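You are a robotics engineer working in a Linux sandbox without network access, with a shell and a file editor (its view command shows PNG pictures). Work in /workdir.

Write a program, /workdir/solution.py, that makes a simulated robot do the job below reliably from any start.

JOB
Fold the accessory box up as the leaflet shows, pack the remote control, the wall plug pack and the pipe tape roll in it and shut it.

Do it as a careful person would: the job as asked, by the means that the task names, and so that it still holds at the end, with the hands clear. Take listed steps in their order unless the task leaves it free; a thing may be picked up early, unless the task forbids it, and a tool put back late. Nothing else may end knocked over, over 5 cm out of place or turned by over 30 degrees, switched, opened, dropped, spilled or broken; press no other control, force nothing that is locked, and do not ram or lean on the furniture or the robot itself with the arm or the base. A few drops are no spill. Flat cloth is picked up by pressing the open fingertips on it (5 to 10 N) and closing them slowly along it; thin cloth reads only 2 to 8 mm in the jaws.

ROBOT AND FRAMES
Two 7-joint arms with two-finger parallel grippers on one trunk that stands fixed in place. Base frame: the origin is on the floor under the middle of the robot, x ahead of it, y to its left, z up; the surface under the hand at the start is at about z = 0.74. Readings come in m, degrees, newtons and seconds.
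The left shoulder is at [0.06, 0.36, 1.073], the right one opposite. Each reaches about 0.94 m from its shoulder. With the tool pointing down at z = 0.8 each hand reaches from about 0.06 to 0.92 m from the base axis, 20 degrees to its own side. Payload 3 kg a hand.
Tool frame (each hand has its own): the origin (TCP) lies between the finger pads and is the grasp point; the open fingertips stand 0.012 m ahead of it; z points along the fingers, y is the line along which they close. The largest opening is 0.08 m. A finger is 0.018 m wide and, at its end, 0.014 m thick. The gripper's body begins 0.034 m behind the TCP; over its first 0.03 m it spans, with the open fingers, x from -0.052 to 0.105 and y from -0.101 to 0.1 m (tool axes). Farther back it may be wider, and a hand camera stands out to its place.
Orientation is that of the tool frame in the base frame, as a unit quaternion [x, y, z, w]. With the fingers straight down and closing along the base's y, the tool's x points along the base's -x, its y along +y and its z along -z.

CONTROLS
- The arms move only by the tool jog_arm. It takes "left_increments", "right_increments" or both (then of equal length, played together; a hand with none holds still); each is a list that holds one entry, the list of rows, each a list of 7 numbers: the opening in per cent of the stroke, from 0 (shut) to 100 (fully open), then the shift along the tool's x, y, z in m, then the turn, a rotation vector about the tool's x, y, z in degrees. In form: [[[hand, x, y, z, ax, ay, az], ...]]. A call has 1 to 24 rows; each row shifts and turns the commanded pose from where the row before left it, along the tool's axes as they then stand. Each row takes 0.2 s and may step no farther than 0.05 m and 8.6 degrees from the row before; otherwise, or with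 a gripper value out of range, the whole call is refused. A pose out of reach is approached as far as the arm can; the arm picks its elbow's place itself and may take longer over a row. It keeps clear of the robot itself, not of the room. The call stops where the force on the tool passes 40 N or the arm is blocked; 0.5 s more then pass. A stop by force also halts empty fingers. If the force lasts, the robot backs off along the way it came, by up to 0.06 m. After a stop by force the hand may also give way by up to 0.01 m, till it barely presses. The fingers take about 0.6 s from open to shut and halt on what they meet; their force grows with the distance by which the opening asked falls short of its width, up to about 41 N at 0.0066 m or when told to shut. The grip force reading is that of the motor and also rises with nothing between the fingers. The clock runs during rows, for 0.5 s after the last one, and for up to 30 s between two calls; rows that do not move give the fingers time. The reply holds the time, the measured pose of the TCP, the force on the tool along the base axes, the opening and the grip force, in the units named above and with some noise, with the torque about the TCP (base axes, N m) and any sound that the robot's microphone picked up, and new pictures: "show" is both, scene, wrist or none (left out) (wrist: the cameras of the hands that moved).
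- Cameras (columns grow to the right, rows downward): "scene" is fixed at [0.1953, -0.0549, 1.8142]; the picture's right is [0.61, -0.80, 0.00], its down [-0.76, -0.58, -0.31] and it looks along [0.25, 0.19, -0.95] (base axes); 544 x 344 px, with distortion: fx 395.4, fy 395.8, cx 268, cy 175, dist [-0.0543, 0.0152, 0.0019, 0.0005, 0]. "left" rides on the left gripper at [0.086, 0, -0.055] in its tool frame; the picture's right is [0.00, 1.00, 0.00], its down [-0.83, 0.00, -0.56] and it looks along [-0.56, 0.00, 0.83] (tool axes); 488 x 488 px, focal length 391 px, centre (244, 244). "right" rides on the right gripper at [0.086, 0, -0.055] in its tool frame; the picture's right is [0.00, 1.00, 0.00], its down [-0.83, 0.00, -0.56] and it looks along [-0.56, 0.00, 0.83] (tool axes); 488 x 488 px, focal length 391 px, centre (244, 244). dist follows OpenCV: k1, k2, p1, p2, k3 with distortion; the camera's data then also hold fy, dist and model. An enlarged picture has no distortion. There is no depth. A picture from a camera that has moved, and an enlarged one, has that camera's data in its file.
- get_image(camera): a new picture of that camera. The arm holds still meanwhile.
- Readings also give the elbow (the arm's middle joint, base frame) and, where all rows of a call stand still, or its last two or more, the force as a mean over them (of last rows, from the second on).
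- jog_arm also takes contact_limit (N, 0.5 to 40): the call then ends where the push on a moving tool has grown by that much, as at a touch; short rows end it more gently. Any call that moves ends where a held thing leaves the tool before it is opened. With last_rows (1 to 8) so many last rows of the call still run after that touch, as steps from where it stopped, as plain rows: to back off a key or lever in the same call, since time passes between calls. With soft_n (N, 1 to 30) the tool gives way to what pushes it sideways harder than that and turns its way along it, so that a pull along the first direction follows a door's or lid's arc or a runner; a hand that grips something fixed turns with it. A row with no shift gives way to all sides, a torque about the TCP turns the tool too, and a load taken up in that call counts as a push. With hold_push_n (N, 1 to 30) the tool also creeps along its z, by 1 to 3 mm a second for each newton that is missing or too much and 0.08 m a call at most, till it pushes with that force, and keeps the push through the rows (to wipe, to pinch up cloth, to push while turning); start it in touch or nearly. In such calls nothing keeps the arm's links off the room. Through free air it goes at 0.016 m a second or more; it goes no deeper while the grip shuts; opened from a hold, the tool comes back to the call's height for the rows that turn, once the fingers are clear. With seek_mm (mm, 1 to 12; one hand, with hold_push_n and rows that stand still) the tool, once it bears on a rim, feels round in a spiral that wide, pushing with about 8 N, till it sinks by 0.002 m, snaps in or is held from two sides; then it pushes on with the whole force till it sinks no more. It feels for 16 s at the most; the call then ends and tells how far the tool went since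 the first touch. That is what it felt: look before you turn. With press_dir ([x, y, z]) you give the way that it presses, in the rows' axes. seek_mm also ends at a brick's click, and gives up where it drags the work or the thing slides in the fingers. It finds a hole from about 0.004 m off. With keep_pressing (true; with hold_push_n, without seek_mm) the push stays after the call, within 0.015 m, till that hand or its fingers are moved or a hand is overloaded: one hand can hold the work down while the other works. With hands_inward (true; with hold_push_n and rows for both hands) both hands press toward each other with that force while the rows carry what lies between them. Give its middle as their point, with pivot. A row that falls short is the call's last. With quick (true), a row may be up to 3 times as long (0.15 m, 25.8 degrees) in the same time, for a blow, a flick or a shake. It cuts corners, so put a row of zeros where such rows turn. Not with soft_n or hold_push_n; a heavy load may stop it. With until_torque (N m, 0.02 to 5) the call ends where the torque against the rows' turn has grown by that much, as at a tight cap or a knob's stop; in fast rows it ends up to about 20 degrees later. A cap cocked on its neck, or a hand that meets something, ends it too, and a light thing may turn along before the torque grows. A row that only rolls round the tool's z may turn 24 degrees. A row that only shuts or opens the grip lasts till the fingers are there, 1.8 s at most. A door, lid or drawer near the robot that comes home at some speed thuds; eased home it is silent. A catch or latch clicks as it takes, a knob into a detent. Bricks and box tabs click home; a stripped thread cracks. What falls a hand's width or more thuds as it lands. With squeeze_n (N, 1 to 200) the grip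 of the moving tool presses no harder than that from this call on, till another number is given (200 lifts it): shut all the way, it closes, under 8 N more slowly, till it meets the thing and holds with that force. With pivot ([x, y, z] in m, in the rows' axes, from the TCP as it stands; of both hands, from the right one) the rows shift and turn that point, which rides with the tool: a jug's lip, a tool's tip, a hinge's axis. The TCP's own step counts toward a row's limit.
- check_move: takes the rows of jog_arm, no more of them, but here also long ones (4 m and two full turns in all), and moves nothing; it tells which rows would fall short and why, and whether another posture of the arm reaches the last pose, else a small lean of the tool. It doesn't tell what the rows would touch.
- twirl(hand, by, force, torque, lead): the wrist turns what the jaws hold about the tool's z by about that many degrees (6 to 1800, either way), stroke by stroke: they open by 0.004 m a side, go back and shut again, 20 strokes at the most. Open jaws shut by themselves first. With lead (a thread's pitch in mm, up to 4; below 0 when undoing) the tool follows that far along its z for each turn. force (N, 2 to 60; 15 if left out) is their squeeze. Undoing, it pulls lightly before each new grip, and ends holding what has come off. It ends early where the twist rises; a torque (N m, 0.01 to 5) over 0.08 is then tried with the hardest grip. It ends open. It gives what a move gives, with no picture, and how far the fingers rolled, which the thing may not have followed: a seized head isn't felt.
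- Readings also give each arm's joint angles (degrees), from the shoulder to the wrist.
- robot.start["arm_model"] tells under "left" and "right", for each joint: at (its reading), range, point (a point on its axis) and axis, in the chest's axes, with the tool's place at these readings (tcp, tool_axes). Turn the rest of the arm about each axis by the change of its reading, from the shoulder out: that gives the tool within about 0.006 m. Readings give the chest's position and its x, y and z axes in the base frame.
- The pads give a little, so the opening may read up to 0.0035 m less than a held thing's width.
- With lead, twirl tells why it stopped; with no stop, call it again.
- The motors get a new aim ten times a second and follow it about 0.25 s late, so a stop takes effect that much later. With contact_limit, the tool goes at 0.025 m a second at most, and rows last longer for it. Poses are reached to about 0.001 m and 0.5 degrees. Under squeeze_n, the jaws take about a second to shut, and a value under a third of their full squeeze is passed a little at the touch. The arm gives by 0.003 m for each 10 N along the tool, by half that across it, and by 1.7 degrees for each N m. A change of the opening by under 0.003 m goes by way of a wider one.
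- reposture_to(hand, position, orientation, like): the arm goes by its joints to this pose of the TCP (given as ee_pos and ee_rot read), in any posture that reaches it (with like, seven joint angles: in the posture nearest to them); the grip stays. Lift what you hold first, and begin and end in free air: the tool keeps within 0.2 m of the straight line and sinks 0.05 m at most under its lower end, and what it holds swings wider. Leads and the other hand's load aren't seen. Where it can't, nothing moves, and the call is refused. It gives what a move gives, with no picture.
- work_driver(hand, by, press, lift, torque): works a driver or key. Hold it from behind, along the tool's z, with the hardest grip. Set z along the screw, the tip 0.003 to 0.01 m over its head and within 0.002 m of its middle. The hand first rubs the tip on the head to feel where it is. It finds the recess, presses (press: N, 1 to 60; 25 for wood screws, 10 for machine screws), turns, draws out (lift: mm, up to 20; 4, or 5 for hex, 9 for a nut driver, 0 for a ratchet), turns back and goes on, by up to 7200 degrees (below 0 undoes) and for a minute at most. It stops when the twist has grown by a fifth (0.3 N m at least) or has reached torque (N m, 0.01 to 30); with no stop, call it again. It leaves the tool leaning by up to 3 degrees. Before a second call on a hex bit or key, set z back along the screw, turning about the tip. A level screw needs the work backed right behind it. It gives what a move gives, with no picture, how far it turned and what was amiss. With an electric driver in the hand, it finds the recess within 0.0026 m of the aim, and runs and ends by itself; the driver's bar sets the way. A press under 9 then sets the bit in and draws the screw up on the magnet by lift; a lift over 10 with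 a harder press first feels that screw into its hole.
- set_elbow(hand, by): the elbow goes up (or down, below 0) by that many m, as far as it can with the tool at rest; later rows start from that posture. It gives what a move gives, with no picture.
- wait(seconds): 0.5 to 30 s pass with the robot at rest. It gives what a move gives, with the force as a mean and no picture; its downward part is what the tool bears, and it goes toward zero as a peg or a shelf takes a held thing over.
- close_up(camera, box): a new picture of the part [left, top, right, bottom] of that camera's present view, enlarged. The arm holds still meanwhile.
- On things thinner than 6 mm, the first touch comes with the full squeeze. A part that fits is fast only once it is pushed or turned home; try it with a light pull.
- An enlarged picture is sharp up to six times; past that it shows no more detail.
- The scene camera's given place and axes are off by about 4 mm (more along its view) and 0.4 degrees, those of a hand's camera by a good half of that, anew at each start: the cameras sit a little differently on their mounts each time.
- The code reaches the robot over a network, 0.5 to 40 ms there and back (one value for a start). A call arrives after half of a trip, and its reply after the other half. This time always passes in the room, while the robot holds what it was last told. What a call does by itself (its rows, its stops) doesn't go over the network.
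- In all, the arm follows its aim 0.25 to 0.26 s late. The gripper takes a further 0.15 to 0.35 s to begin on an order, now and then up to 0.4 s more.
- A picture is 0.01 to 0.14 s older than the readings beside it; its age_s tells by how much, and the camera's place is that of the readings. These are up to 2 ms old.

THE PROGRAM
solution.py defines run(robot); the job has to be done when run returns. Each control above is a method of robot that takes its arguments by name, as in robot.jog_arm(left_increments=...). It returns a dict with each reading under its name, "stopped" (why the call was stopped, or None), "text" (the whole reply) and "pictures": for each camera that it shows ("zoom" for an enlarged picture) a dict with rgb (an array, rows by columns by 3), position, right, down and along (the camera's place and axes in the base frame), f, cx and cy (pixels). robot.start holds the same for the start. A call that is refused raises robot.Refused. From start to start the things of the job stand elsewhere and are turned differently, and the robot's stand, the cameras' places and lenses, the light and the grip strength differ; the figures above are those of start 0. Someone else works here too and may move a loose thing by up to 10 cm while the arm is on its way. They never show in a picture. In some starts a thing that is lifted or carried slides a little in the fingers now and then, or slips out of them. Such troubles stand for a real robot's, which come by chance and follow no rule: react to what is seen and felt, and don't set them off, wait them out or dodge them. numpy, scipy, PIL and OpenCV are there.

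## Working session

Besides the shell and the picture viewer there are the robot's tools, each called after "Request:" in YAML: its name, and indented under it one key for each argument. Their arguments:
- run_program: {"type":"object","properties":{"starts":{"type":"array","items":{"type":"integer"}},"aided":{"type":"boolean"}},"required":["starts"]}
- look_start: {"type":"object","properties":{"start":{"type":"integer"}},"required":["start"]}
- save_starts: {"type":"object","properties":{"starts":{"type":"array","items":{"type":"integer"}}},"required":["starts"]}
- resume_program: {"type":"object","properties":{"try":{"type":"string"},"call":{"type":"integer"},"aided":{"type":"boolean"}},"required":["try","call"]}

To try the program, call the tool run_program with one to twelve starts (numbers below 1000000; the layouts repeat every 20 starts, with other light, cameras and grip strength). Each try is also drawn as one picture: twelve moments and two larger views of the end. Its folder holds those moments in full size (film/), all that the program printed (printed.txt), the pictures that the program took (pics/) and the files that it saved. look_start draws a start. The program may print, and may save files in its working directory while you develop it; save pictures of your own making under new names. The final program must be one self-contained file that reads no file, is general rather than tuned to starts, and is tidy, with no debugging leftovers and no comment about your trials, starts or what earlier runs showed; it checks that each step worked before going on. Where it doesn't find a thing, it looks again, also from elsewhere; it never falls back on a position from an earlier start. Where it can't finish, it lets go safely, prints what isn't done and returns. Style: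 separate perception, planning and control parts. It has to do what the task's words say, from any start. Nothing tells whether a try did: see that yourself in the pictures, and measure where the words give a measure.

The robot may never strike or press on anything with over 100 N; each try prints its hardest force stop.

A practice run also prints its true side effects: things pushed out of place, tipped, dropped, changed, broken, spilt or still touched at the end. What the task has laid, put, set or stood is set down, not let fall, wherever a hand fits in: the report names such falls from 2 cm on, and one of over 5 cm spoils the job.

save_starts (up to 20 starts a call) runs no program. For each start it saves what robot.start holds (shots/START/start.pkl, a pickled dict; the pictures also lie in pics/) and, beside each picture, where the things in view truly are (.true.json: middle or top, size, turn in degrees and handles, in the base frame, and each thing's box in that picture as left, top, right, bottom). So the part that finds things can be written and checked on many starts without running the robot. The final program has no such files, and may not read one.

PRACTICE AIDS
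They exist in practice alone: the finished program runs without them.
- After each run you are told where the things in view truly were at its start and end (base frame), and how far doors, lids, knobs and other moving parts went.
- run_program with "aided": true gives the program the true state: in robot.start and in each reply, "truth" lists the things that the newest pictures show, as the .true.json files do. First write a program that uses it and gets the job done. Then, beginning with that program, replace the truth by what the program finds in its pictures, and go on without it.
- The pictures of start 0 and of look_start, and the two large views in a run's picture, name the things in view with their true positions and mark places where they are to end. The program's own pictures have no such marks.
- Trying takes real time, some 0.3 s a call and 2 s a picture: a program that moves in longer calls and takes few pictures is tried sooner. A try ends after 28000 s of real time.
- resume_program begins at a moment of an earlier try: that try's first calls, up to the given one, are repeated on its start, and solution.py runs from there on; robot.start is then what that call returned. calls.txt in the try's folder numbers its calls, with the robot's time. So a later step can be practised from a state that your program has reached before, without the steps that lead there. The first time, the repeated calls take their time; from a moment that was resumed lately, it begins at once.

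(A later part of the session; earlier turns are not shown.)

```bash
cd /workdir/dev; cat mk.sh; wc -l src/*
```

```text
#!/bin/bash
# mk.sh stub|eyes|final [extra]
cd /workdir/dev/src
case $1 in
stub) cat 10_geometry.py 20_truth.py 30_plan.py 40_control.py 50_fold.py 90_dev.py $2 > /workdir/solution.py;;
eyes) cat 10_geometry.py 20_truth.py 25_eyes.py 30_plan.py 40_control.py 50_fold.py 90_dev.py $2 > /workdir/solution.py;;
final) cat 10_geometry.py 25_eyes.py 30_plan.py 40_control.py 50_fold.py > /workdir/solution.py;;
esac
  154 src/10_geometry.py
   35 src/20_truth.py
  329 src/25_eyes.py
  322 src/30_plan.py
  228 src/40_control.py
  652 src/50_fold.py
  114 src/90_dev.py
 1834 total
```

```bash
cd /workdir/dev; cat src/00* src/10_geometry.py src/30_plan.py
```

```text
"""Folds a roll-end mailer box from its blank, packs three accessories in it and shuts it.

Plans are written in the box frame, in millimetres and degrees: the origin lies on the table under the
middle of the box's base, u runs toward the lid, v to the left and w up. A slope is an angle from the u axis
toward the w axis. Poses in the robot's base frame are in metres.
"""
from collections import namedtuple

import cv2
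import numpy as np
from scipy.optimize import least_squares
from scipy.spatial.transform import Rotation

# ======================================================================================================
# Geometry
# ======================================================================================================

LEFT, RIGHT = 1, -1
HAND = {LEFT: 'left', RIGHT: 'right'}
TIP_AHEAD = 0.012
FULL_OPENING = 80.0
HALF_FINGER, FINGER_CORNER = 9.0, 0.3

Pose = namedtuple('Pose', 'position axes opening')      # of the TCP, in the base frame
Aim = namedtuple('Aim', 'tip axes opening', defaults=(None,))       # of the fingertips, in a Frame


class Failed(Exception):
    """A step could not be done."""


def vec(*values):
    return np.array(values, float)


def turn(axis, degrees):
    return Rotation.from_euler(axis, degrees, degrees=True).as_matrix()


def sin(degrees):
    return np.sin(np.radians(degrees))


def cos(degrees):
    return np.cos(np.radians(degrees))


def wrap(degrees, period=360.0):
    return (degrees + period / 2) % period - period / 2


def heading(slope):
    return vec(cos(slope), 0, sin(slope))


def steps(first, last, step):
    """Evenly spaced values after first, up to and including last."""
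    count = max(1, int(np.ceil(abs(last - first) / step)))
    return np.linspace(first, last, count + 1)[1:]


class Frame:
    """A level frame on the table."""

    def __init__(self, origin, yaw=0.0):
        self.origin = np.array(origin, float)
        self.yaw = float(yaw)
        self.axes = turn('z', yaw)

    def to_world(self, points):
        return self.origin + np.asarray(points, float) @ self.axes.T / 1000

    def to_local(self, points):
        return (np.asarray(points, float) - self.origin) @ self.axes * 1000

    def shifted(self, u=0.0, v=0.0, w=0.0, yaw=0.0):
        return Frame(self.to_world((u, v, w)), self.yaw + yaw)

    def distance(self, other):
        return float(np.linalg.norm(self.to_local(other.origin)[:2]))

    def pose(self, aim):
        axes = self.axes @ aim.axes
        return Pose(self.to_world(aim.tip) - TIP_AHEAD * axes[:, 2], axes, aim.opening)

    def aim(self, pose):
        return Aim(self.to_local(pose.position + TIP_AHEAD * pose.axes[:, 2]), self.axes.T @ pose.axes, pose.opening)


ROOM = Frame((0, 0, 0))
TABLE = Frame((0.46, 0, 0.74))              # about the middle of the table, till the blank is found


# ======================================================================================================
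# The things of the job
# ======================================================================================================

HALF_DEPTH, HALF_WIDTH, WALL = 61.5, 103.3, 62.0
LID, TUCK = 120.5, 56.5
EAR_CREASE, WING_CREASE = 100.3, 92.5
CARD = 3.0
MID_CARD = CARD / 2

Panel = namedtuple('Panel', 'parent hinge axis outline')
Item = namedtuple('Item', 'width length height')

REMOTE, PLUGS, TAPE = 'remote control', 'wall plug pack', 'pipe tape roll'
ITEMS = {REMOTE: Item(44, 135, 18), PLUGS: Item(70, 45, 22), TAPE: Item(50, 50, 25)}


def blank_panels():
    """The panels as they lie in the flat blank, each after the one that it is creased to."""
    def oblong(u0, u1, v0, v1):
        return [(u0, v0), (u1, v0), (u1, v1), (u0, v1)]

    def panel(parent, hinge, axis, outline, scale=(1, 1)):
        outline = np.array(outline, float) * scale
        return Panel(parent, vec(*hinge, MID_CARD), vec(*axis, 0), np.c_[outline, np.full(len(outline), MID_CARD)])
    notch = [(-123.5 + 11 * cos(angle), 11 * sin(angle)) for angle in range(90, -91, -45)]
    panels = {
        'base': panel(None, (0, 0), (0, 1), oblong(-HALF_DEPTH, HALF_DEPTH, -HALF_WIDTH, HALF_WIDTH)),
        'front wall': panel('base', (-HALF_DEPTH, 0), (0, 1), oblong(-123.5, -HALF_DEPTH, -100.5, 100.5) + notch),
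        'back wall': panel('base', (HALF_DEPTH, 0), (0, -1), oblong(HALF_DEPTH, 124, -100.5, 100.5)),
        'lid': panel('back wall', (124, 0), (0, -1), oblong(124, 244.5, -WING_CREASE, WING_CREASE)),
        'tuck': panel('lid', (244.5, 0), (0, -1), [(244.5, -87), (283, -87), (296, -80), (301, -66),
                                                   (301, 66), (296, 80), (283, 87), (244.5, 87)])}
    ear = [(64.5, 100.5), (122, 100.5), (120, 132), (106, 157), (67, 157), (64.5, 154)]
    wing = [(128, 92.5), (140, 118), (158, 135), (178, 146), (219, 146), (238, 92.5)]
    for side, name in HAND.items():
        for part, parent, crease, outline, ahead in (
                ('front ear', 'front wall', EAR_CREASE, ear, -1),
                ('back ear', 'back wall', EAR_CREASE, ear, 1),
                ('wing', 'lid', WING_CREASE, wing, 1),
                ('outer wall', 'base', HALF_WIDTH, oblong(-62.5, 62.5, HALF_WIDTH, 166.5), 1),
                ('wall top', f'{name} outer wall', 166.5, oblong(-58.5, 58.5, 166.5, 172.5), 1),
                ('inner wall', f'{name} wall top', 172.5, [(-58.5, 172.5), (58.5, 172.5), (56, 234), (-56, 234)], 1)):
            panels[f'{name} {part}'] = panel(parent, (0, side * crease), (side, 0), outline, (ahead, side))
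    return panels


PANELS = blank_panels()
BLANK_CORNERS = np.vstack([panel.outline for panel in PANELS.values()])


def panel_places(folds):
    """For each panel, the rotation and offset that take it from the flat blank to its place in the box frame."""
    places = {None: (np.eye(3), np.zeros(3))}
    for name, panel in PANELS.items():
        rotation, offset = places[panel.parent]
        bend = cv2.Rodrigues(panel.axis * np.radians(folds[name]))[0]
        places[name] = rotation @ bend, offset + rotation @ (panel.hinge - bend @ panel.hinge)
    return places


# ======================================================================================================
# Planning
# ======================================================================================================

HOLD_AT, HOLD_INSIDE_WING = 70.0, 48.0      # how far from the middle a hand holds the front wall
LIFT_AT = 30.0
OVERVIEWS = (240.0, 390.0, 160.0)           # how far to each side the hands look over the table
LID_UP, LID_WIDE = 85.0, 35.0               # slopes of the lid
OPEN_CREASE = vec(66.9, 0, 63.3)            # the lid's crease while the back wall leans out
SHUT_CREASE = vec(61.5, 0, 63.5)
LEAST_WALL, LEAST_EAR, LEAST_WING = 55.0, 72.0, 84.0        # angles at which a fold will do
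LOCKED_SIDE = {'outer wall': 90, 'wall top': 80, 'inner wall': 99, 'front ear': 90, 'back ear': 90}

# Joint angles near which each kind of work begins; the two arms are mirror images.
PINNING_POSTURE = (15, 20, 10, 120, 40, 60, 90)
HOLDING_POSTURE = (5, -10, 25, 160, 23, 28, -80)
NEAR_POSTURE = (22, -13, 8, 162, 4, 30, 26)
SIDEWAYS_POSTURE = (-31, 33, 39, 126, 24, 27, -115)
RAISING_POSTURE = (-22, -8, 30, 160, 58, 38, -133)

Packing = namedtuple('Packing', 'bite spin lean tip')
PACKING = {REMOTE: Packing(9, 90, -8, (0, 0, 29)),
           PLUGS: Packing(11, 0, 0, (-20, -28, 24)),
           TAPE: Packing(10, 0, 0, (-20, 39, 28))}


def upright_posture(spin):
    return [20, 15, 10, 135, -5, 30, 40 - spin]


def attitude(side, spin=0.0, out=0.0, away=0.0, swing=0.0):
    """Tool axes of a hand that points down with its camera toward the robot, then is turned.

    spin rolls the camera toward the hand's own side, out leans the wrist to that side, away leans it away
    from the robot, and swing turns the leaning hand about the vertical in the same sense as spin.
    """
    return (turn('z', -side * swing) @ turn('y', away) @ turn('x', -side * out) @ turn('z', -side * spin)
            @ np.diag([-1.0, 1.0, -1.0]))


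def moved(aim, u=0.0, v=0.0, w=0.0):
    return aim._replace(tip=np.asarray(aim.tip, float) + (u, v, w))


def lookout(side):
    """A hand high beside the box, its camera facing the box."""
    return Aim((10, side * 230, 320), attitude(side, spin=90), FULL_OPENING)


def overview(side, v):
    """A hand high over the near edge of the table, its camera facing ahead."""
    return Aim((-90, side * v, 370), attitude(side, away=8), FULL_OPENING)


def work_place(blank, far_limit):
    """Where the box is folded: ahead of the chest, and within the depth of table that the blank covers."""
    near_limit = blank.to_world(BLANK_CORNERS)[:, 0].min()
    return Frame((max(np.clip(far_limit - 0.215, 0.44, 0.46), near_limit + 0.075), 0, blank.origin[2]))


def swinging_place(place, far_limit):
    """Where the back wall is folded: as near the work place as the lid, which still lies flat, allows."""
    return Frame((min(place.origin[0], far_limit - 0.315), *place.origin[1:]))


# -- front and back wall -------------------------------------------------------------------------------

def facing_side(blank):
    """The hand toward which the front wall faces."""
    return LEFT if blank.to_world((-400, 0, 0))[1] > 0 else RIGHT


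def front_edge(angle):
    """The lower corner of the front wall's free edge."""
    return vec(-HALF_DEPTH - WALL * cos(angle) - sin(angle), 0, MID_CARD + WALL * sin(angle) - cos(angle))


def at_front_edge(side, w):
    return Aim(vec(-138, side * LIFT_AT, w), attitude(side, away=2), 0)


def pinning_base(side, w):
    """A shut hand that leans out of the way of the one that lifts the front wall."""
    return Aim(vec(48, -side * LIFT_AT, w), attitude(side, spin=-90, out=40, swing=45), 0)


def pinning_back(side, u, v, w):
    return Aim(vec(u, side * v, w), attitude(side, spin=180, away=20, out=12), 0)


def over_front_wall(side, u, v, w, opening=None):
    return Aim(vec(u, side * v, w), attitude(side, spin=90, out=5), opening)


def before_front_wall(side, angle):
    """A shut hand that pushes the front wall up."""
    if angle <= 75:
        return Aim((-HALF_DEPTH - WALL * cos(angle) - 10.5, side * LIFT_AT, WALL * sin(angle) - 14),
                   attitude(side, away=2))
    tip = (-HALF_DEPTH - 48 * cos(angle) - 10.5, side * (LIFT_AT + np.interp(angle, (95, 120), (0, 12))),
           MID_CARD + 48 * sin(angle) + np.interp(angle, (75, 110), (0, 4)))
    return Aim(tip, attitude(side, out=np.interp(angle, (75, 110), (0, 14)), away=np.interp(angle, (75, 120), (0, -8))))


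def holding(side, at, lean=0.0, crease=vec(-HALF_DEPTH, 0, MID_CARD)):
    """A hand that has the front wall in its jaws, the wall leaning away from the robot."""
    out = 7 if at > (HOLD_AT + HOLD_INSIDE_WING) / 2 else 2
    return Aim(crease + 28 * heading(90 - lean) + (0, side * at, 0), attitude(side, spin=90, out=out, away=lean))


def swung(side, at, angle, short=0.0, drawn=0.0):
    """The holding hand has swung the base up about the back wall's crease, which was drawn nearer."""
    crease = vec(HALF_DEPTH - drawn, 0, MID_CARD) + (2 * HALF_DEPTH - short) * heading(180 - angle)
    return holding(side, at, np.interp(angle, (90, 120, 130), (0, 30, 35)), crease)


def tipped_back(point, pitch):
    """Where a point of the box is when the box is tipped back about the back wall's crease."""
    pivot = vec(HALF_DEPTH, 0, MID_CARD)
    return pivot + turn('y', pitch) @ (point - pivot)


def tipping(side, at, pitch):
    return holding(side, at, pitch, tipped_back(vec(-HALF_DEPTH, 0, MID_CARD), pitch))


# -- ears and wings ------------------------------------------------------------------------------------

def peg(side, place, axes):
    """An open hand that has the tip of its inner finger at the place."""
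    return Aim(np.asarray(place, float) + side * 47 * axes[:, 1], axes, FULL_OPENING)


def at_front_ear(side, angle):
    off = 9 * abs(cos(angle)) + 7 * abs(sin(angle)) + MID_CARD
    return peg(side, (-HALF_DEPTH + 40 * sin(angle) - off * cos(angle),
                      side * (EAR_CREASE + 40 * cos(angle) + off * sin(angle)), 36), attitude(side))


def at_back_ear(side, angle, slope):
    """An open hand that folds an ear of the back wall, which stands at the slope."""
    def blend(*values):
        return np.interp(angle, (-20, 10, 45, 75, 105, 135), values)
    axes = attitude(side, spin=blend(97, 78, 50, 22, 0, -3), out=blend(31, 28, 24, 19, 5, 0),
                    away=blend(0, -5, -11, -10, -10, -5))
    radius, off = blend(42, 40, 41, 44, 44, 41), blend(14, 15, 15, 13, 12, 11)
    place = (vec(HALF_DEPTH, side * (EAR_CREASE + radius * cos(angle) + off * sin(angle)), 0)
             + blend(35, 32, 31, 32, 32, 35) * heading(slope)
             + (radius * sin(angle) - off * cos(angle)) * heading(slope + 90))
    return peg(side, place, axes)


def wing_pitch(angle):
    """How far the box is tipped back while a wing is folded, so that the hand need not lean."""
    return np.interp(angle, (45, 105, 135), (0, 10, 12))


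def at_wing(side, angle):
    """An open hand that folds a wing, touching it low so that the lid itself hardly bends."""
    def blend(*values):
        return np.interp(angle, (-20, 10, 45, 75, 105, 135, 165, 180), values)
    axes = attitude(side, spin=blend(97, 70, 45, 24, 2, -4, -6, -6), out=blend(33, 28, 24, 20, 11, 2, 0, 0),
                    away=blend(2, 0, -2, -6, -9, -8, -8, -6))
    slope = LID_UP - wing_pitch(angle) + blend(0, 3, 3, 0, -3, -9, -15, -21)
    radius, off = 42, blend(24, 22, 17, 17, 16, 15, 12, 12)
    place = (tipped_back(OPEN_CREASE, wing_pitch(angle)) + 57 * heading(slope)
             + (radius * sin(angle) - off * cos(angle)) * heading(slope + 90)
             + (0, side * (WING_CREASE + radius * cos(angle) + off * sin(angle)), 0))
    return peg(side, place, axes)


# -- side walls ----------------------------------------------------------------------------------------

def beside_box(side, u, v, w):
    return Aim((u, side * v, w), attitude(side, spin=90, out=28), 0)


def under_side_flap(side, angle, reach=132.5):
    """A shut hand that bears the side flap's edge without sliding along it."""
    def blend(*values):
        return np.interp(angle, (45, 60, 72, 85), values)
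    tip = (blend(-47, -40, -20, 0), side * (HALF_WIDTH + reach * cos(angle) + blend(2, -2, 9, 22.5)),
           MID_CARD + reach * sin(angle) - blend(13.5, 23, 33, 34))
    return Aim(tip, attitude(side, spin=blend(90, 90, 48, 0), out=blend(28, 28, 22, 15)), 0)


def behind_wing(side, slope, v=126.0):
    """A shut hand that pushes back wall and lid forward by a wing that is still flat."""
    return beside_box(side, HALF_DEPTH + 138 * cos(slope) + 28, v, 138 * sin(slope))


def straddling(side, v, w, opening, lean):
    """A hand astride a side wall, the lower edge of its inner pad at v and w."""
    axes = attitude(side, out=lean)
    return Aim(vec(0, side * v, w) + side * opening / 2 * axes[:, 1], axes, opening)


def astride_side_wall(side, w, opening=None):
    return Aim(vec(0, side * EAR_CREASE, w), attitude(side), opening)


# -- lid -----------------------------------------------------------------------------------------------

def on_tuck(side, lid, tuck, reach=24.0):
    """A hand that has the tuck flap between its jaws; lid and tuck are their slopes."""
    tip = OPEN_CREASE + LID * heading(lid) + reach * heading(tuck) + (0, side * 45, 0)
    return Aim(tip, attitude(side, spin=90, out=15, away=90 - tuck))


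def hooking(side, edge, opening):
    """An open hand, its jaws along u, that has the lower edge of its far pad at the given place."""
    return Aim(edge + (-opening / 2, side * 35, 0), attitude(side, spin=90, out=15), opening)


def behind_tuck(side, slope, opening=50.0):
    """The far finger leads the lid to the slope by the outside of the tuck flap."""
    tuck = slope + np.interp(slope, (40, 88), (56, 64))
    crease = OPEN_CREASE - (np.interp(slope, (40, 65), (0, 4)), 0, 0)
    lever = np.interp(slope, (88, 115), (24, 28))
    rolled = 14 * max(0.0, sin(tuck - 180))
    return hooking(side, crease + LID * heading(slope) + lever * heading(tuck) + (3 + rolled) * heading(tuck - 90), opening)


def claw(side, gape, lean=40.0):
    """An open hand with one finger on the lid, which gapes by that angle, and one behind the back wall."""
    slope = 180 - gape
    behind = np.interp(gape, (24, 34, 45), (2, 1.5, 11))
    reach = min(80.0, (FULL_OPENING * cos(lean) - behind) / cos(min(gape, 60)))
    near = SHUT_CREASE + reach * heading(slope) + (MID_CARD + 14 * max(0.0, sin(gape - lean))) * heading(slope - 90)
    return Aim(near + FULL_OPENING / 2 * heading(-lean) + (0, side * 35, 0),
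               attitude(side, spin=90, out=10, away=lean), FULL_OPENING)


def before_tuck(side, gape, bend, off=0.0):
    """A shut hand that bends the tuck flap from outside while the claw backs the box."""
    slope = 180 - gape + bend
    axes = attitude(side, out=15, away=-13)
    touch = (SHUT_CREASE + (6, side * 15, 0) + LID * heading(180 - gape) + 34 * heading(slope)
             + (MID_CARD + off) * heading(slope - 90))
    return Aim(touch + 9 * axes[:, 0] - side * 14 * axes[:, 1], axes, 0)


# -- accessories ---------------------------------------------------------------------------------------

Grasp = namedtuple('Grasp', 'side spin lean width')


def grasp_axes(grasp):
    """Leaning about the line along which the jaws close keeps their pads upright."""
    return attitude(grasp.side, grasp.spin) @ turn('y', grasp.lean)


def over_item(grasp, w, opening=None):
    return Aim(vec(0, 0, w), grasp_axes(grasp), opening)


def grip_height(name):
    return ITEMS[name].height - PACKING[name].bite


def packing_ways(side, name):
    """The aims that bring an accessory over the box, into it and to its place, and the hand out again."""
    packing = PACKING[name]
    u, v, w = packing.tip
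    ways = ([(-30, side * 200, 92), (u - 15, 0.8 * v, 92)],
            [(u, 0.8 * v, 80), (u, 0.8 * v, 50), (u, v, 44)],
            [(u, v, w)],
            [(u, v, 45), (u - 5, 0.8 * v, 90), (-30, side * 200, 130)])
    return [[Aim(tip, attitude(side, packing.spin, away=packing.lean)) for tip in way] for way in ways]


def footprint(name, spot):
    """Points round an accessory that lies at the spot."""
    item = ITEMS[name]
    return spot.to_world([(u * item.width / 2, v * item.length / 2, 0) for u in (-1, 0, 1) for v in (-1, 0, 1)])


def in_the_way(name, spot, blank, place, far_limit):
    """Whether an accessory lies where the blank or the hands will pass."""
    points, between = footprint(name, spot), swinging_place(place, far_limit)
    for share in np.linspace(0, 1, 12):
        frame = Frame(blank.origin + share * (between.origin - blank.origin), (1 - share) * blank.yaw)
        u, v, _ = frame.to_local(points).T
        if np.any((u > -110) & (u < 85) & (abs(v) < 252) | (u < 315) & (abs(v) < 165)):
            return True
    u, v, _ = place.to_local(points).T
    return bool(np.any((u > -110) & (u < 130) & (abs(v) < 275) | (u < 300) & (abs(v) < 175)))


def parking_spot(spot, others, place, crowded):
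    """The nearest free spot far out on the accessory's own side of the table, where it is easy to grasp."""
    side = LEFT if spot.origin[1] > 0 else RIGHT
    spots = [Frame(place.to_world((u, side * v, 0)), spot.yaw) for u in range(30, 220, 20) for v in (400, 440, 480)]
    return min(spots, key=lambda free: free.distance(spot) + 10 * crowded(free)
               + sum(10 * max(0.0, 150 - free.distance(other)) for other in others))


def grasps(name, spot, for_packing):
    """The grasps that suit an accessory, the preferred ones first."""
    item, side = ITEMS[name], LEFT if spot.origin[1] > 0 else RIGHT

    def spin(yaw, middle):
        return middle + wrap(side * (90 - yaw) - middle, 180)
    if name == TAPE:
        ways = [(0, item.width)]
    else:
        ways = [(spin(spot.yaw, 0.85 * PACKING[name].spin), item.width)]
    if name == PLUGS and not for_packing:
        ways.insert(0, (spin(spot.yaw + 90, 0), item.length))
    return [Grasp(side, way, lean, width) for lean in ((0,) if for_packing else (0, -15, 15, -30, 30))
            for way, width in ways]


def crowding(grasp, spot, shoulder, far_limit):
    """By how many mm a grasp brings the wrist too near its shoulder or the hand beyond the free table."""
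    axes = grasp_axes(grasp)
    wrist = spot.origin - 0.22 * axes[:, 2]
    cramped = 0.325 - np.linalg.norm((wrist - shoulder)[:2])
    body = spot.origin[0] - 0.046 * axes[0, 2] + 0.1 * abs(axes[0, 1]) + 0.02 * abs(axes[0, 0])
    return 1000 * max(0.0, cramped, body - far_limit - 0.02)

cat: 'src/00*': No such file or directory
```

```bash
cd /workdir/dev; cat src/40_control.py; cat src/90_dev.py src/20_truth.py
```

```text
# ======================================================================================================
# Control
# ======================================================================================================

ROW_TIME = 0.2
ROWS_PER_CALL = 24
YIELD = 0.45            # mm that a hand gives for each newton
FAST, STEADY, SLOW, CREEP = 220.0, 80.0, 25.0, 4.5


class Stopped(Failed):
    """A move ended before its last pose."""


class Slipped(Stopped):
    """A move ended because the jaws lost what they had."""


def solve_joints(model, chest, pose, seed):
    """Joint angles near the seed at which an arm has its tool at the pose; all in degrees."""
    points, axes = np.array(model['point']) + chest, np.array(model['axis'])
    low, high = (np.array(model['range']) + (3, -3)).T
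    joints = np.array(seed, float)
    for _ in range(100):
        rotation, offset, lines = np.eye(3), np.zeros(3), []
        for point, axis, angle in zip(points, axes, joints - model['at']):
            lines.append((rotation @ point + offset, rotation @ axis))
            step = Rotation.from_rotvec(axis * angle, degrees=True).as_matrix()
            rotation, offset = rotation @ step, offset + rotation @ (point - step @ point)
        tcp = rotation @ (model['tcp'] + chest) + offset
        askew = Rotation.from_matrix(pose.axes @ (rotation @ np.transpose(model['tool_axes'])).T).as_rotvec()
        error = np.r_[pose.position - tcp, 0.3 * askew]
        if np.linalg.norm(error) < 3e-4:
            break
        jacobian = np.array([np.r_[np.cross(axis, tcp - point), 0.3 * axis] for point, axis in lines]).T
        change = np.degrees(jacobian.T @ np.linalg.solve(jacobian @ jacobian.T + 1e-4 * np.eye(6), error))
        joints = np.clip(joints + change * min(1.0, 17.0 / np.abs(change).max()), low, high)
    return joints


class Arms:
    """Moves both hands through aims that are given in a frame, and keeps the newest readings."""

    def __init__(self, robot):
        self.robot = robot
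        self.reply = robot.start
        self.models = robot.start['arm_model']
        self.chest = np.array(robot.start['chest position'])
        self.command = {side: self.measured(side) for side in HAND}
        self.trail = {side: [] for side in HAND}
        self.clicked = False

    def measured(self, side):
        name = HAND[side]
        return Pose(np.array(self.reply[name + '_ee_pos']),
                    Rotation.from_quat(self.reply[name + '_ee_rot']).as_matrix(), self.width(side))

    def width(self, side):
        return 1000 * self.reply[HAND[side] + '_gripper_width']

    def force(self, side, frame):
        """The force on the tool along the frame's axes."""
        name = HAND[side]
        return np.array(self.reply.get(name + '_mean force', self.reply[name + '_ft_force'])) @ frame.axes

    def tip(self, side, frame):
        return frame.aim(self.measured(side)).tip

    def aim(self, side, frame):
        return frame.aim(self.command[side])

    def shoulder(self, side):
        return self.chest + self.models[HAND[side]]['point'][1]

    def slack(self, frame, side, aims, seed):
        """How many degrees the elbow could still bend at the tightest of the aims."""
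        model = self.models[HAND[side]]
        return model['range'][3][1] - max(solve_joints(model, self.chest, frame.pose(aim), seed)[3] for aim in aims)

    def move(self, frame, paths, speed=FAST, turn_rate=42.0, **options):
        """Plays the paths (an aim or a list of aims for each side) together; speed is in mm/s."""
        paths = {side: [frame.pose(aim) for aim in ([path] if isinstance(path, Aim) else path)]
                 for side, path in paths.items()}
        track = self._interpolate(paths, speed * ROW_TIME / 1000, turn_rate * ROW_TIME)
        for first in range(0, len(track), ROWS_PER_CALL):
            rows = {side: [] for side in paths}
            for poses in track[first:first + ROWS_PER_CALL]:
                for side, pose in poses.items():
                    rows[side].append(self._row(self.command[side], pose))
                    self.trail[side].append(pose)
                    self.command[side] = pose
            self._call('jog_arm', **{HAND[side] + '_increments': [rows[side]] for side in rows}, **options)
            self._check([side for side in paths if np.any(np.abs(np.array(rows[side])[:, 1:]) > 1e-9)])

    def insist(self, frame, side, path, speed=FAST, **options):
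        """A move of jaws that work on springy card, which may come and go between them."""
        for _ in range(3):
            try:
                return self.move(frame, {side: path}, speed, **options)
            except Slipped:
                path = path if isinstance(path, Aim) else path[-1]
        return self.move(frame, {side: path}, speed, **options)

    def touch(self, frame, side, path, speed, limit):
        """Moves till the hand meets something, and tells whether it did."""
        try:
            self.move(frame, {side: path}, speed, contact_limit=limit)
        except Slipped:
            raise
        except Stopped:
            if not self.reply['stopped']:
                raise
            return True
        return False

    def shift(self, frame, side, by, speed=SLOW, pause=0):
        """Shifts a hand; over a pause of so many rows the force on it is read as a mean."""
        self.insist(frame, side, [moved(self.aim(side, frame), *by)] * (1 + pause), speed)

    def settle(self, frame, side, tip, speed=SLOW):
        """Takes out what a free hand's fingertips are off the given place."""
        self.shift(frame, side, np.asarray(tip, float) - self.tip(side, frame), speed)

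    def bear(self, frame, side, wanted, within=3.0, speed=10.0, until_click=False):
        """Shifts a hand that is in touch till the force on it is the wanted one."""
        for _ in range(5):
            missing = np.asarray(wanted, float) - self.force(side, frame)
            if np.linalg.norm(missing) < within or until_click and self.clicked:
                return
            self.shift(frame, side, np.clip(-0.75 * YIELD * missing, -8, 8), speed, pause=3)

    def unload(self, frame, side, rise, speed=15.0):
        """Lets a hand give way to the force on it and rise a little."""
        self.shift(frame, side, self.force(side, frame) * YIELD + (0, 0, rise), speed)

    def jaws(self, side, opening, rows=3):
        self.insist(ROOM, side, [self.aim(side, ROOM)._replace(opening=opening)] * rows)

    def reposture(self, frame, side, aim, seed):
        pose = frame.pose(aim)
        like = solve_joints(self.models[HAND[side]], self.chest, pose, seed)
        self._call('reposture_to', hand=HAND[side], position=pose.position.tolist(), like=like.tolist(),
                   orientation=Rotation.from_matrix(pose.axes).as_quat().tolist())
        self.command[side] = pose._replace(opening=self.command[side].opening)
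        self.trail[side] = [self.command[side]]
        self._check([side])

    def back_out(self, side, height):
        """Takes a hand back along the way it came, never downward, till its fingertips are above the height."""
        way = [ROOM.aim(self.measured(side))._replace(opening=None)]
        for aim in self._way_back(side):
            if way[-1].tip[2] > 1000 * height:
                break
            way.append(moved(aim, w=max(0.0, way[-1].tip[2] - aim.tip[2])))
        way.append(moved(way[-1], w=max(0.0, 1000 * height - way[-1].tip[2])))
        self.insist(ROOM, side, way, STEADY)

    def back_down(self, side, goal):
        """Takes a hand back along the way it came, till it is at the height of the goal, and then to the goal."""
        goal, way = ROOM.aim(goal), []
        for aim in self._way_back(side):
            if aim.tip[2] < goal.tip[2] + 8:
                break
            way.append(aim)
        self.insist(ROOM, side, way + [goal], 50)

    def rest(self, seconds=0.5):
        self._call('wait', seconds=seconds)

    def pictures(self):
        """The reply that holds a picture of each camera, taken with both hands at rest."""
        self.move(ROOM, {side: [self.aim(side, ROOM)] * 2 for side in HAND}, show='both')
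        return self.reply

    def _way_back(self, side):
        """The aims that a hand has passed, from where it stands backward."""
        here, trail = self.measured(side).position, self.trail[side]
        gaps = [np.linalg.norm(pose.position - here) for pose in trail]
        passed = [index for index, gap in enumerate(gaps) if gap < min(gaps) + 0.003]
        return [ROOM.aim(pose)._replace(opening=None) for pose in trail[passed[-1]::-1]] if trail else []

    def _call(self, control, **arguments):
        try:
            self.reply = getattr(self.robot, control)(**arguments)
        except self.robot.Refused as refusal:
            raise Failed(f'the robot refused a move: {refusal}') from refusal
        self.clicked = self.clicked or 'click' in self.reply['text']

    def _check(self, sides):
        """Raises Stopped where the call was stopped or a hand is farther off than its load explains."""
        if self.reply['stopped']:
            for side in HAND:
                self.command[side] = self.measured(side)._replace(opening=self.command[side].opening)
            raise (Slipped if 'left the tool' in self.reply['stopped'] else Stopped)(self.reply['stopped'])
        for side in sides:
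            now, command = self.measured(side), self.command[side]
            load = np.linalg.norm(self.reply[HAND[side] + '_ft_force'])
            off = 1000 * np.linalg.norm(now.position - command.position)
            askew = np.degrees(Rotation.from_matrix(now.axes.T @ command.axes).magnitude())
            if off > 4.0 + 0.7 * load or askew > 4.0:
                self.command[side] = now._replace(opening=command.opening)
                raise Stopped(f'the {HAND[side]} hand fell short by {off:.0f} mm and {askew:.0f} degrees')

    def _interpolate(self, paths, stride, swing):
        last = {side: self.command[side] for side in paths}
        track = []
        for index in range(max(map(len, paths.values()))):
            goals = {side: path[min(index, len(path) - 1)] for side, path in paths.items()}
            turns = {side: Rotation.from_matrix(last[side].axes.T @ goal.axes).as_rotvec()
                     for side, goal in goals.items()}
            length = max(max(np.linalg.norm(goal.position - last[side].position) / stride,
                             np.degrees(np.linalg.norm(turns[side])) / swing) for side, goal in goals.items())
            count = max(1, int(np.ceil(length - 1e-6)))
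            for share in np.arange(1, count + 1) / count:
                track.append({side: Pose(last[side].position + share * (goal.position - last[side].position),
                                         last[side].axes @ Rotation.from_rotvec(share * turns[side]).as_matrix(),
                                         last[side].opening if goal.opening is None else goal.opening)
                              for side, goal in goals.items()})
            last = track[-1]
        return track

    @staticmethod
    def _row(before, after):
        shift = before.axes.T @ (after.position - before.position)
        swing = Rotation.from_matrix(before.axes.T @ after.axes).as_rotvec(degrees=True)
        return [float(np.clip(100 * after.opening / FULL_OPENING, 0, 100)), *shift.tolist(), *swing.tolist()]




# ---- DEV: logging and dumps (not part of the final file) ----
import sys, pickle, traceback
DEV = {'job': None, 'n': 0, 'last': None, 'every': True}
_init, _take, _pictures, _attempt, _run, _look, _item = Job.__init__, Arms._call, Arms.pictures, Job.attempt, run, Job.look, Eyes.find_item


def dev_log(text, loud=False):
    if loud:
        print(text)
    if DEV['job'] is None or type(DEV['job'].arms.robot).__name__ != 'Fake':
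        with open('log.txt', 'a') as f:
            f.write(text + '\n')


def dev_where():
    f, out = sys._getframe(), []
    while f:
        if isinstance(f.f_locals.get('self'), Job) and f.f_code.co_name not in ('go', 'jump', 'attempt', 'lift', 'sweep', 'dev_attempt', 'dev_step', 'dev_look', 'look_from_above', 'look'):
            out.append(f'{f.f_code.co_name}:{f.f_lineno - f.f_code.co_firstlineno}')
        f = f.f_back
    return out


def dev_init(self, robot):
    _init(self, robot)
    DEV['job'] = self


def dev_take(self, control, **arguments):
    before = {s: self.measured(s) for s in HAND}
    _take(self, control, **arguments)
    reply = self.reply
    job, T, where = DEV['job'], dev_truth(reply), dev_where()
    DEV['n'] += 1
    text = f"{DEV['n']:3d} {reply['time']:5.1f} {'<'.join(where[:2])}"
    frame = job.box
    short = lambda k: ''.join(w[0] for w in k.split())
    state = {}
    if 'accessory box' in T:
        b = T['accessory box']
        state['box'] = str(np.round(frame.to_local(b['centre'])).astype(int).tolist()).replace(' ', '') + f"y{wrap(dev_box(T).yaw - frame.yaw):.0f}" + (f"t{b['tilt']}" if b['tilt'] else '')
    for k, v in sorted(T.items()):
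        if 'now' in v:
            state[short(k)] = f"={round(v['now'])}"
        elif k in ITEMS:
            state[short(k)] = str(np.round((frame if np.abs(frame.to_local(v['centre'])).max() < 150 else ROOM).to_local(v['centre'])).astype(int).tolist()).replace(' ', '') + f"y{v['yaw']:.0f}" + (f"t{v['tilt']}" if v.get('tilt') else '')
    last = DEV['last'] = DEV['last'] or {}
    text += ' ' + ' '.join(k + v for k, v in state.items() if last.get(k, '=0') != v)
    last.update(state)
    for s in HAND:
        now = self.measured(s)
        if np.linalg.norm(now.position - before[s].position) > 0.0004 or abs(now.opening - before[s].opening) > 1 or np.linalg.norm(self.force(s, frame)) > 4:
            text += f" | {HAND[s][0]} {np.round(self.tip(s, frame), 1).tolist()} F{np.round(self.force(s, frame)).astype(int).tolist()} o{self.width(s):.1f}".replace(', ', ',')
            text += ' q' + ','.join(f'{x:.0f}' for x in reply[HAND[s] + '_joint angles'])
    if 'heard' in reply['text']:
        text += ' HEARD' + reply['text'].split('heard')[1][:60].split('\n')[0]
    if reply['stopped']:
        text += ' STOPPED ' + reply['stopped'][:90]
    dev_log(text, type(self.robot).__name__ == 'Fake' and DEV['every'])


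def dev_pictures(self):
    reply = _pictures(self)
    job = DEV['job']
    if type(self.robot).__name__ != 'Fake':
        pickle.dump({'reply': {k: v for k, v in reply.items()}, 'where': dev_where(), 'box': (job.box.origin, job.box.yaw), 'folds': dict(job.folds),
                     'holder': job.holder, 'models': self.models, 'spots': {k: (v.origin, v.yaw) for k, v in job.spots.items()}},
                    open(f"look_{DEV['n']:03d}.pkl", 'wb'))
    return reply


def dev_attempt(self, step, **k):
    def dev_step():
        try:
            return step()
        except Failed as e:
            dev_log(f"!!! FAIL {DEV['n']} {[x.name for x in traceback.extract_tb(e.__traceback__) if hasattr(Job, x.name)][-2:]} {str(e)[:100]}", True)
            raise
    return _attempt(self, dev_step, **k)


def dev_look(self, expected=()):
    try:
        return _look(self, expected)
    finally:
        T = dev_truth(self.arms.reply)
        text = f"{DEV['n']:3d} SEEN fit {getattr(self.eyes, 'fit', 1):.2f} " + ' '.join(
            f"{''.join(w[0] for w in k.split())} {self.folds[k]:.0f}/" + (f"{T[k]['now']:.0f}" if k in T else '?') for k in expected)
        if 'accessory box' in T:
            text += f" err {np.round(self.box.to_local(T['accessory box']['centre'])[:2], 1).tolist()} {wrap(dev_box(T).yaw - self.box.yaw):.1f}"
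        dev_log(text)


def dev_item(self, replies, name, near, reach=None):
    spot = _item(self, replies, name, near, reach)
    t = dev_truth(replies[-1]).get(name) or dev_truth(replies[0]).get(name)
    dev_log(f"{DEV['n']:3d} ITEM {name} like {getattr(self, 'likeness', 1):.2f} " + (str(np.round(spot.to_local(t['centre'])[:2], 1).tolist()) if spot and t else str(spot and np.round(spot.origin, 3))))
    return spot


def run(robot):
    if type(robot).__name__ == 'Fake':
        type(robot).tag = property(lambda s: ([w.split(':')[0] for w in dev_where() if w.split(':')[0] not in ('pin',)] or [''])[0])
    try:
        _run(robot)
    except Exception as e:
        dev_log(f"!!! ENDED {DEV['n']} {repr(e)[:130]} {[f'{x.name}:{x.lineno}' for x in traceback.extract_tb(e.__traceback__)][-6:]}", True)
        if type(robot).__name__ != 'Fake':
            DEV['job'].arms.pictures()


Job.__init__, Arms._call, Arms.pictures, Job.attempt, Job.look, Eyes.find_item = dev_init, dev_take, dev_pictures, dev_attempt, dev_look, dev_item
def dev_truth(reply):
    t = reply.get('truth') or []
    if isinstance(t, dict):
        t = t.get('things', t)
    return {x['name'].replace('accessory box ', '').replace('tuck flap', 'tuck').replace('lid wing', 'wing'): x for x in t}


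def dev_box(T, table=0.74):
    b = T['accessory box']
    yaw = b['yaw'] + 90
    for name, extra in (('left outer wall', 0), ('right outer wall', 180), ('back wall', 90), ('front wall', -90)):
        if name in T:
            yaw = np.degrees(np.arctan2(T[name]['axis'][1], T[name]['axis'][0])) + extra
            break
    return Frame([*b['centre'][:2], table], wrap(yaw))


class Eyes:
    """DEV stub: answers from the aided truth."""

    def calibrate(self, replies, box, folds, leeway):
        return box

    def find_box(self, replies, near, folds, free=()):
        T = dev_truth(replies[-1])
        return dev_box(T, near.origin[2]) if 'accessory box' in T else near, {**folds, **{k: T[k]['now'] for k in free if k in T}}

    def find_item(self, replies, name, near, reach=None):
        for reply in replies[::-1]:
            t = dev_truth(reply).get(name)
            if t:
                f = Frame([*t['centre'][:2], near.origin[2]], t['yaw'] if 'roll' not in name else 90)
                return f if reach is None or f.distance(near) < 1.2 * reach else None
```

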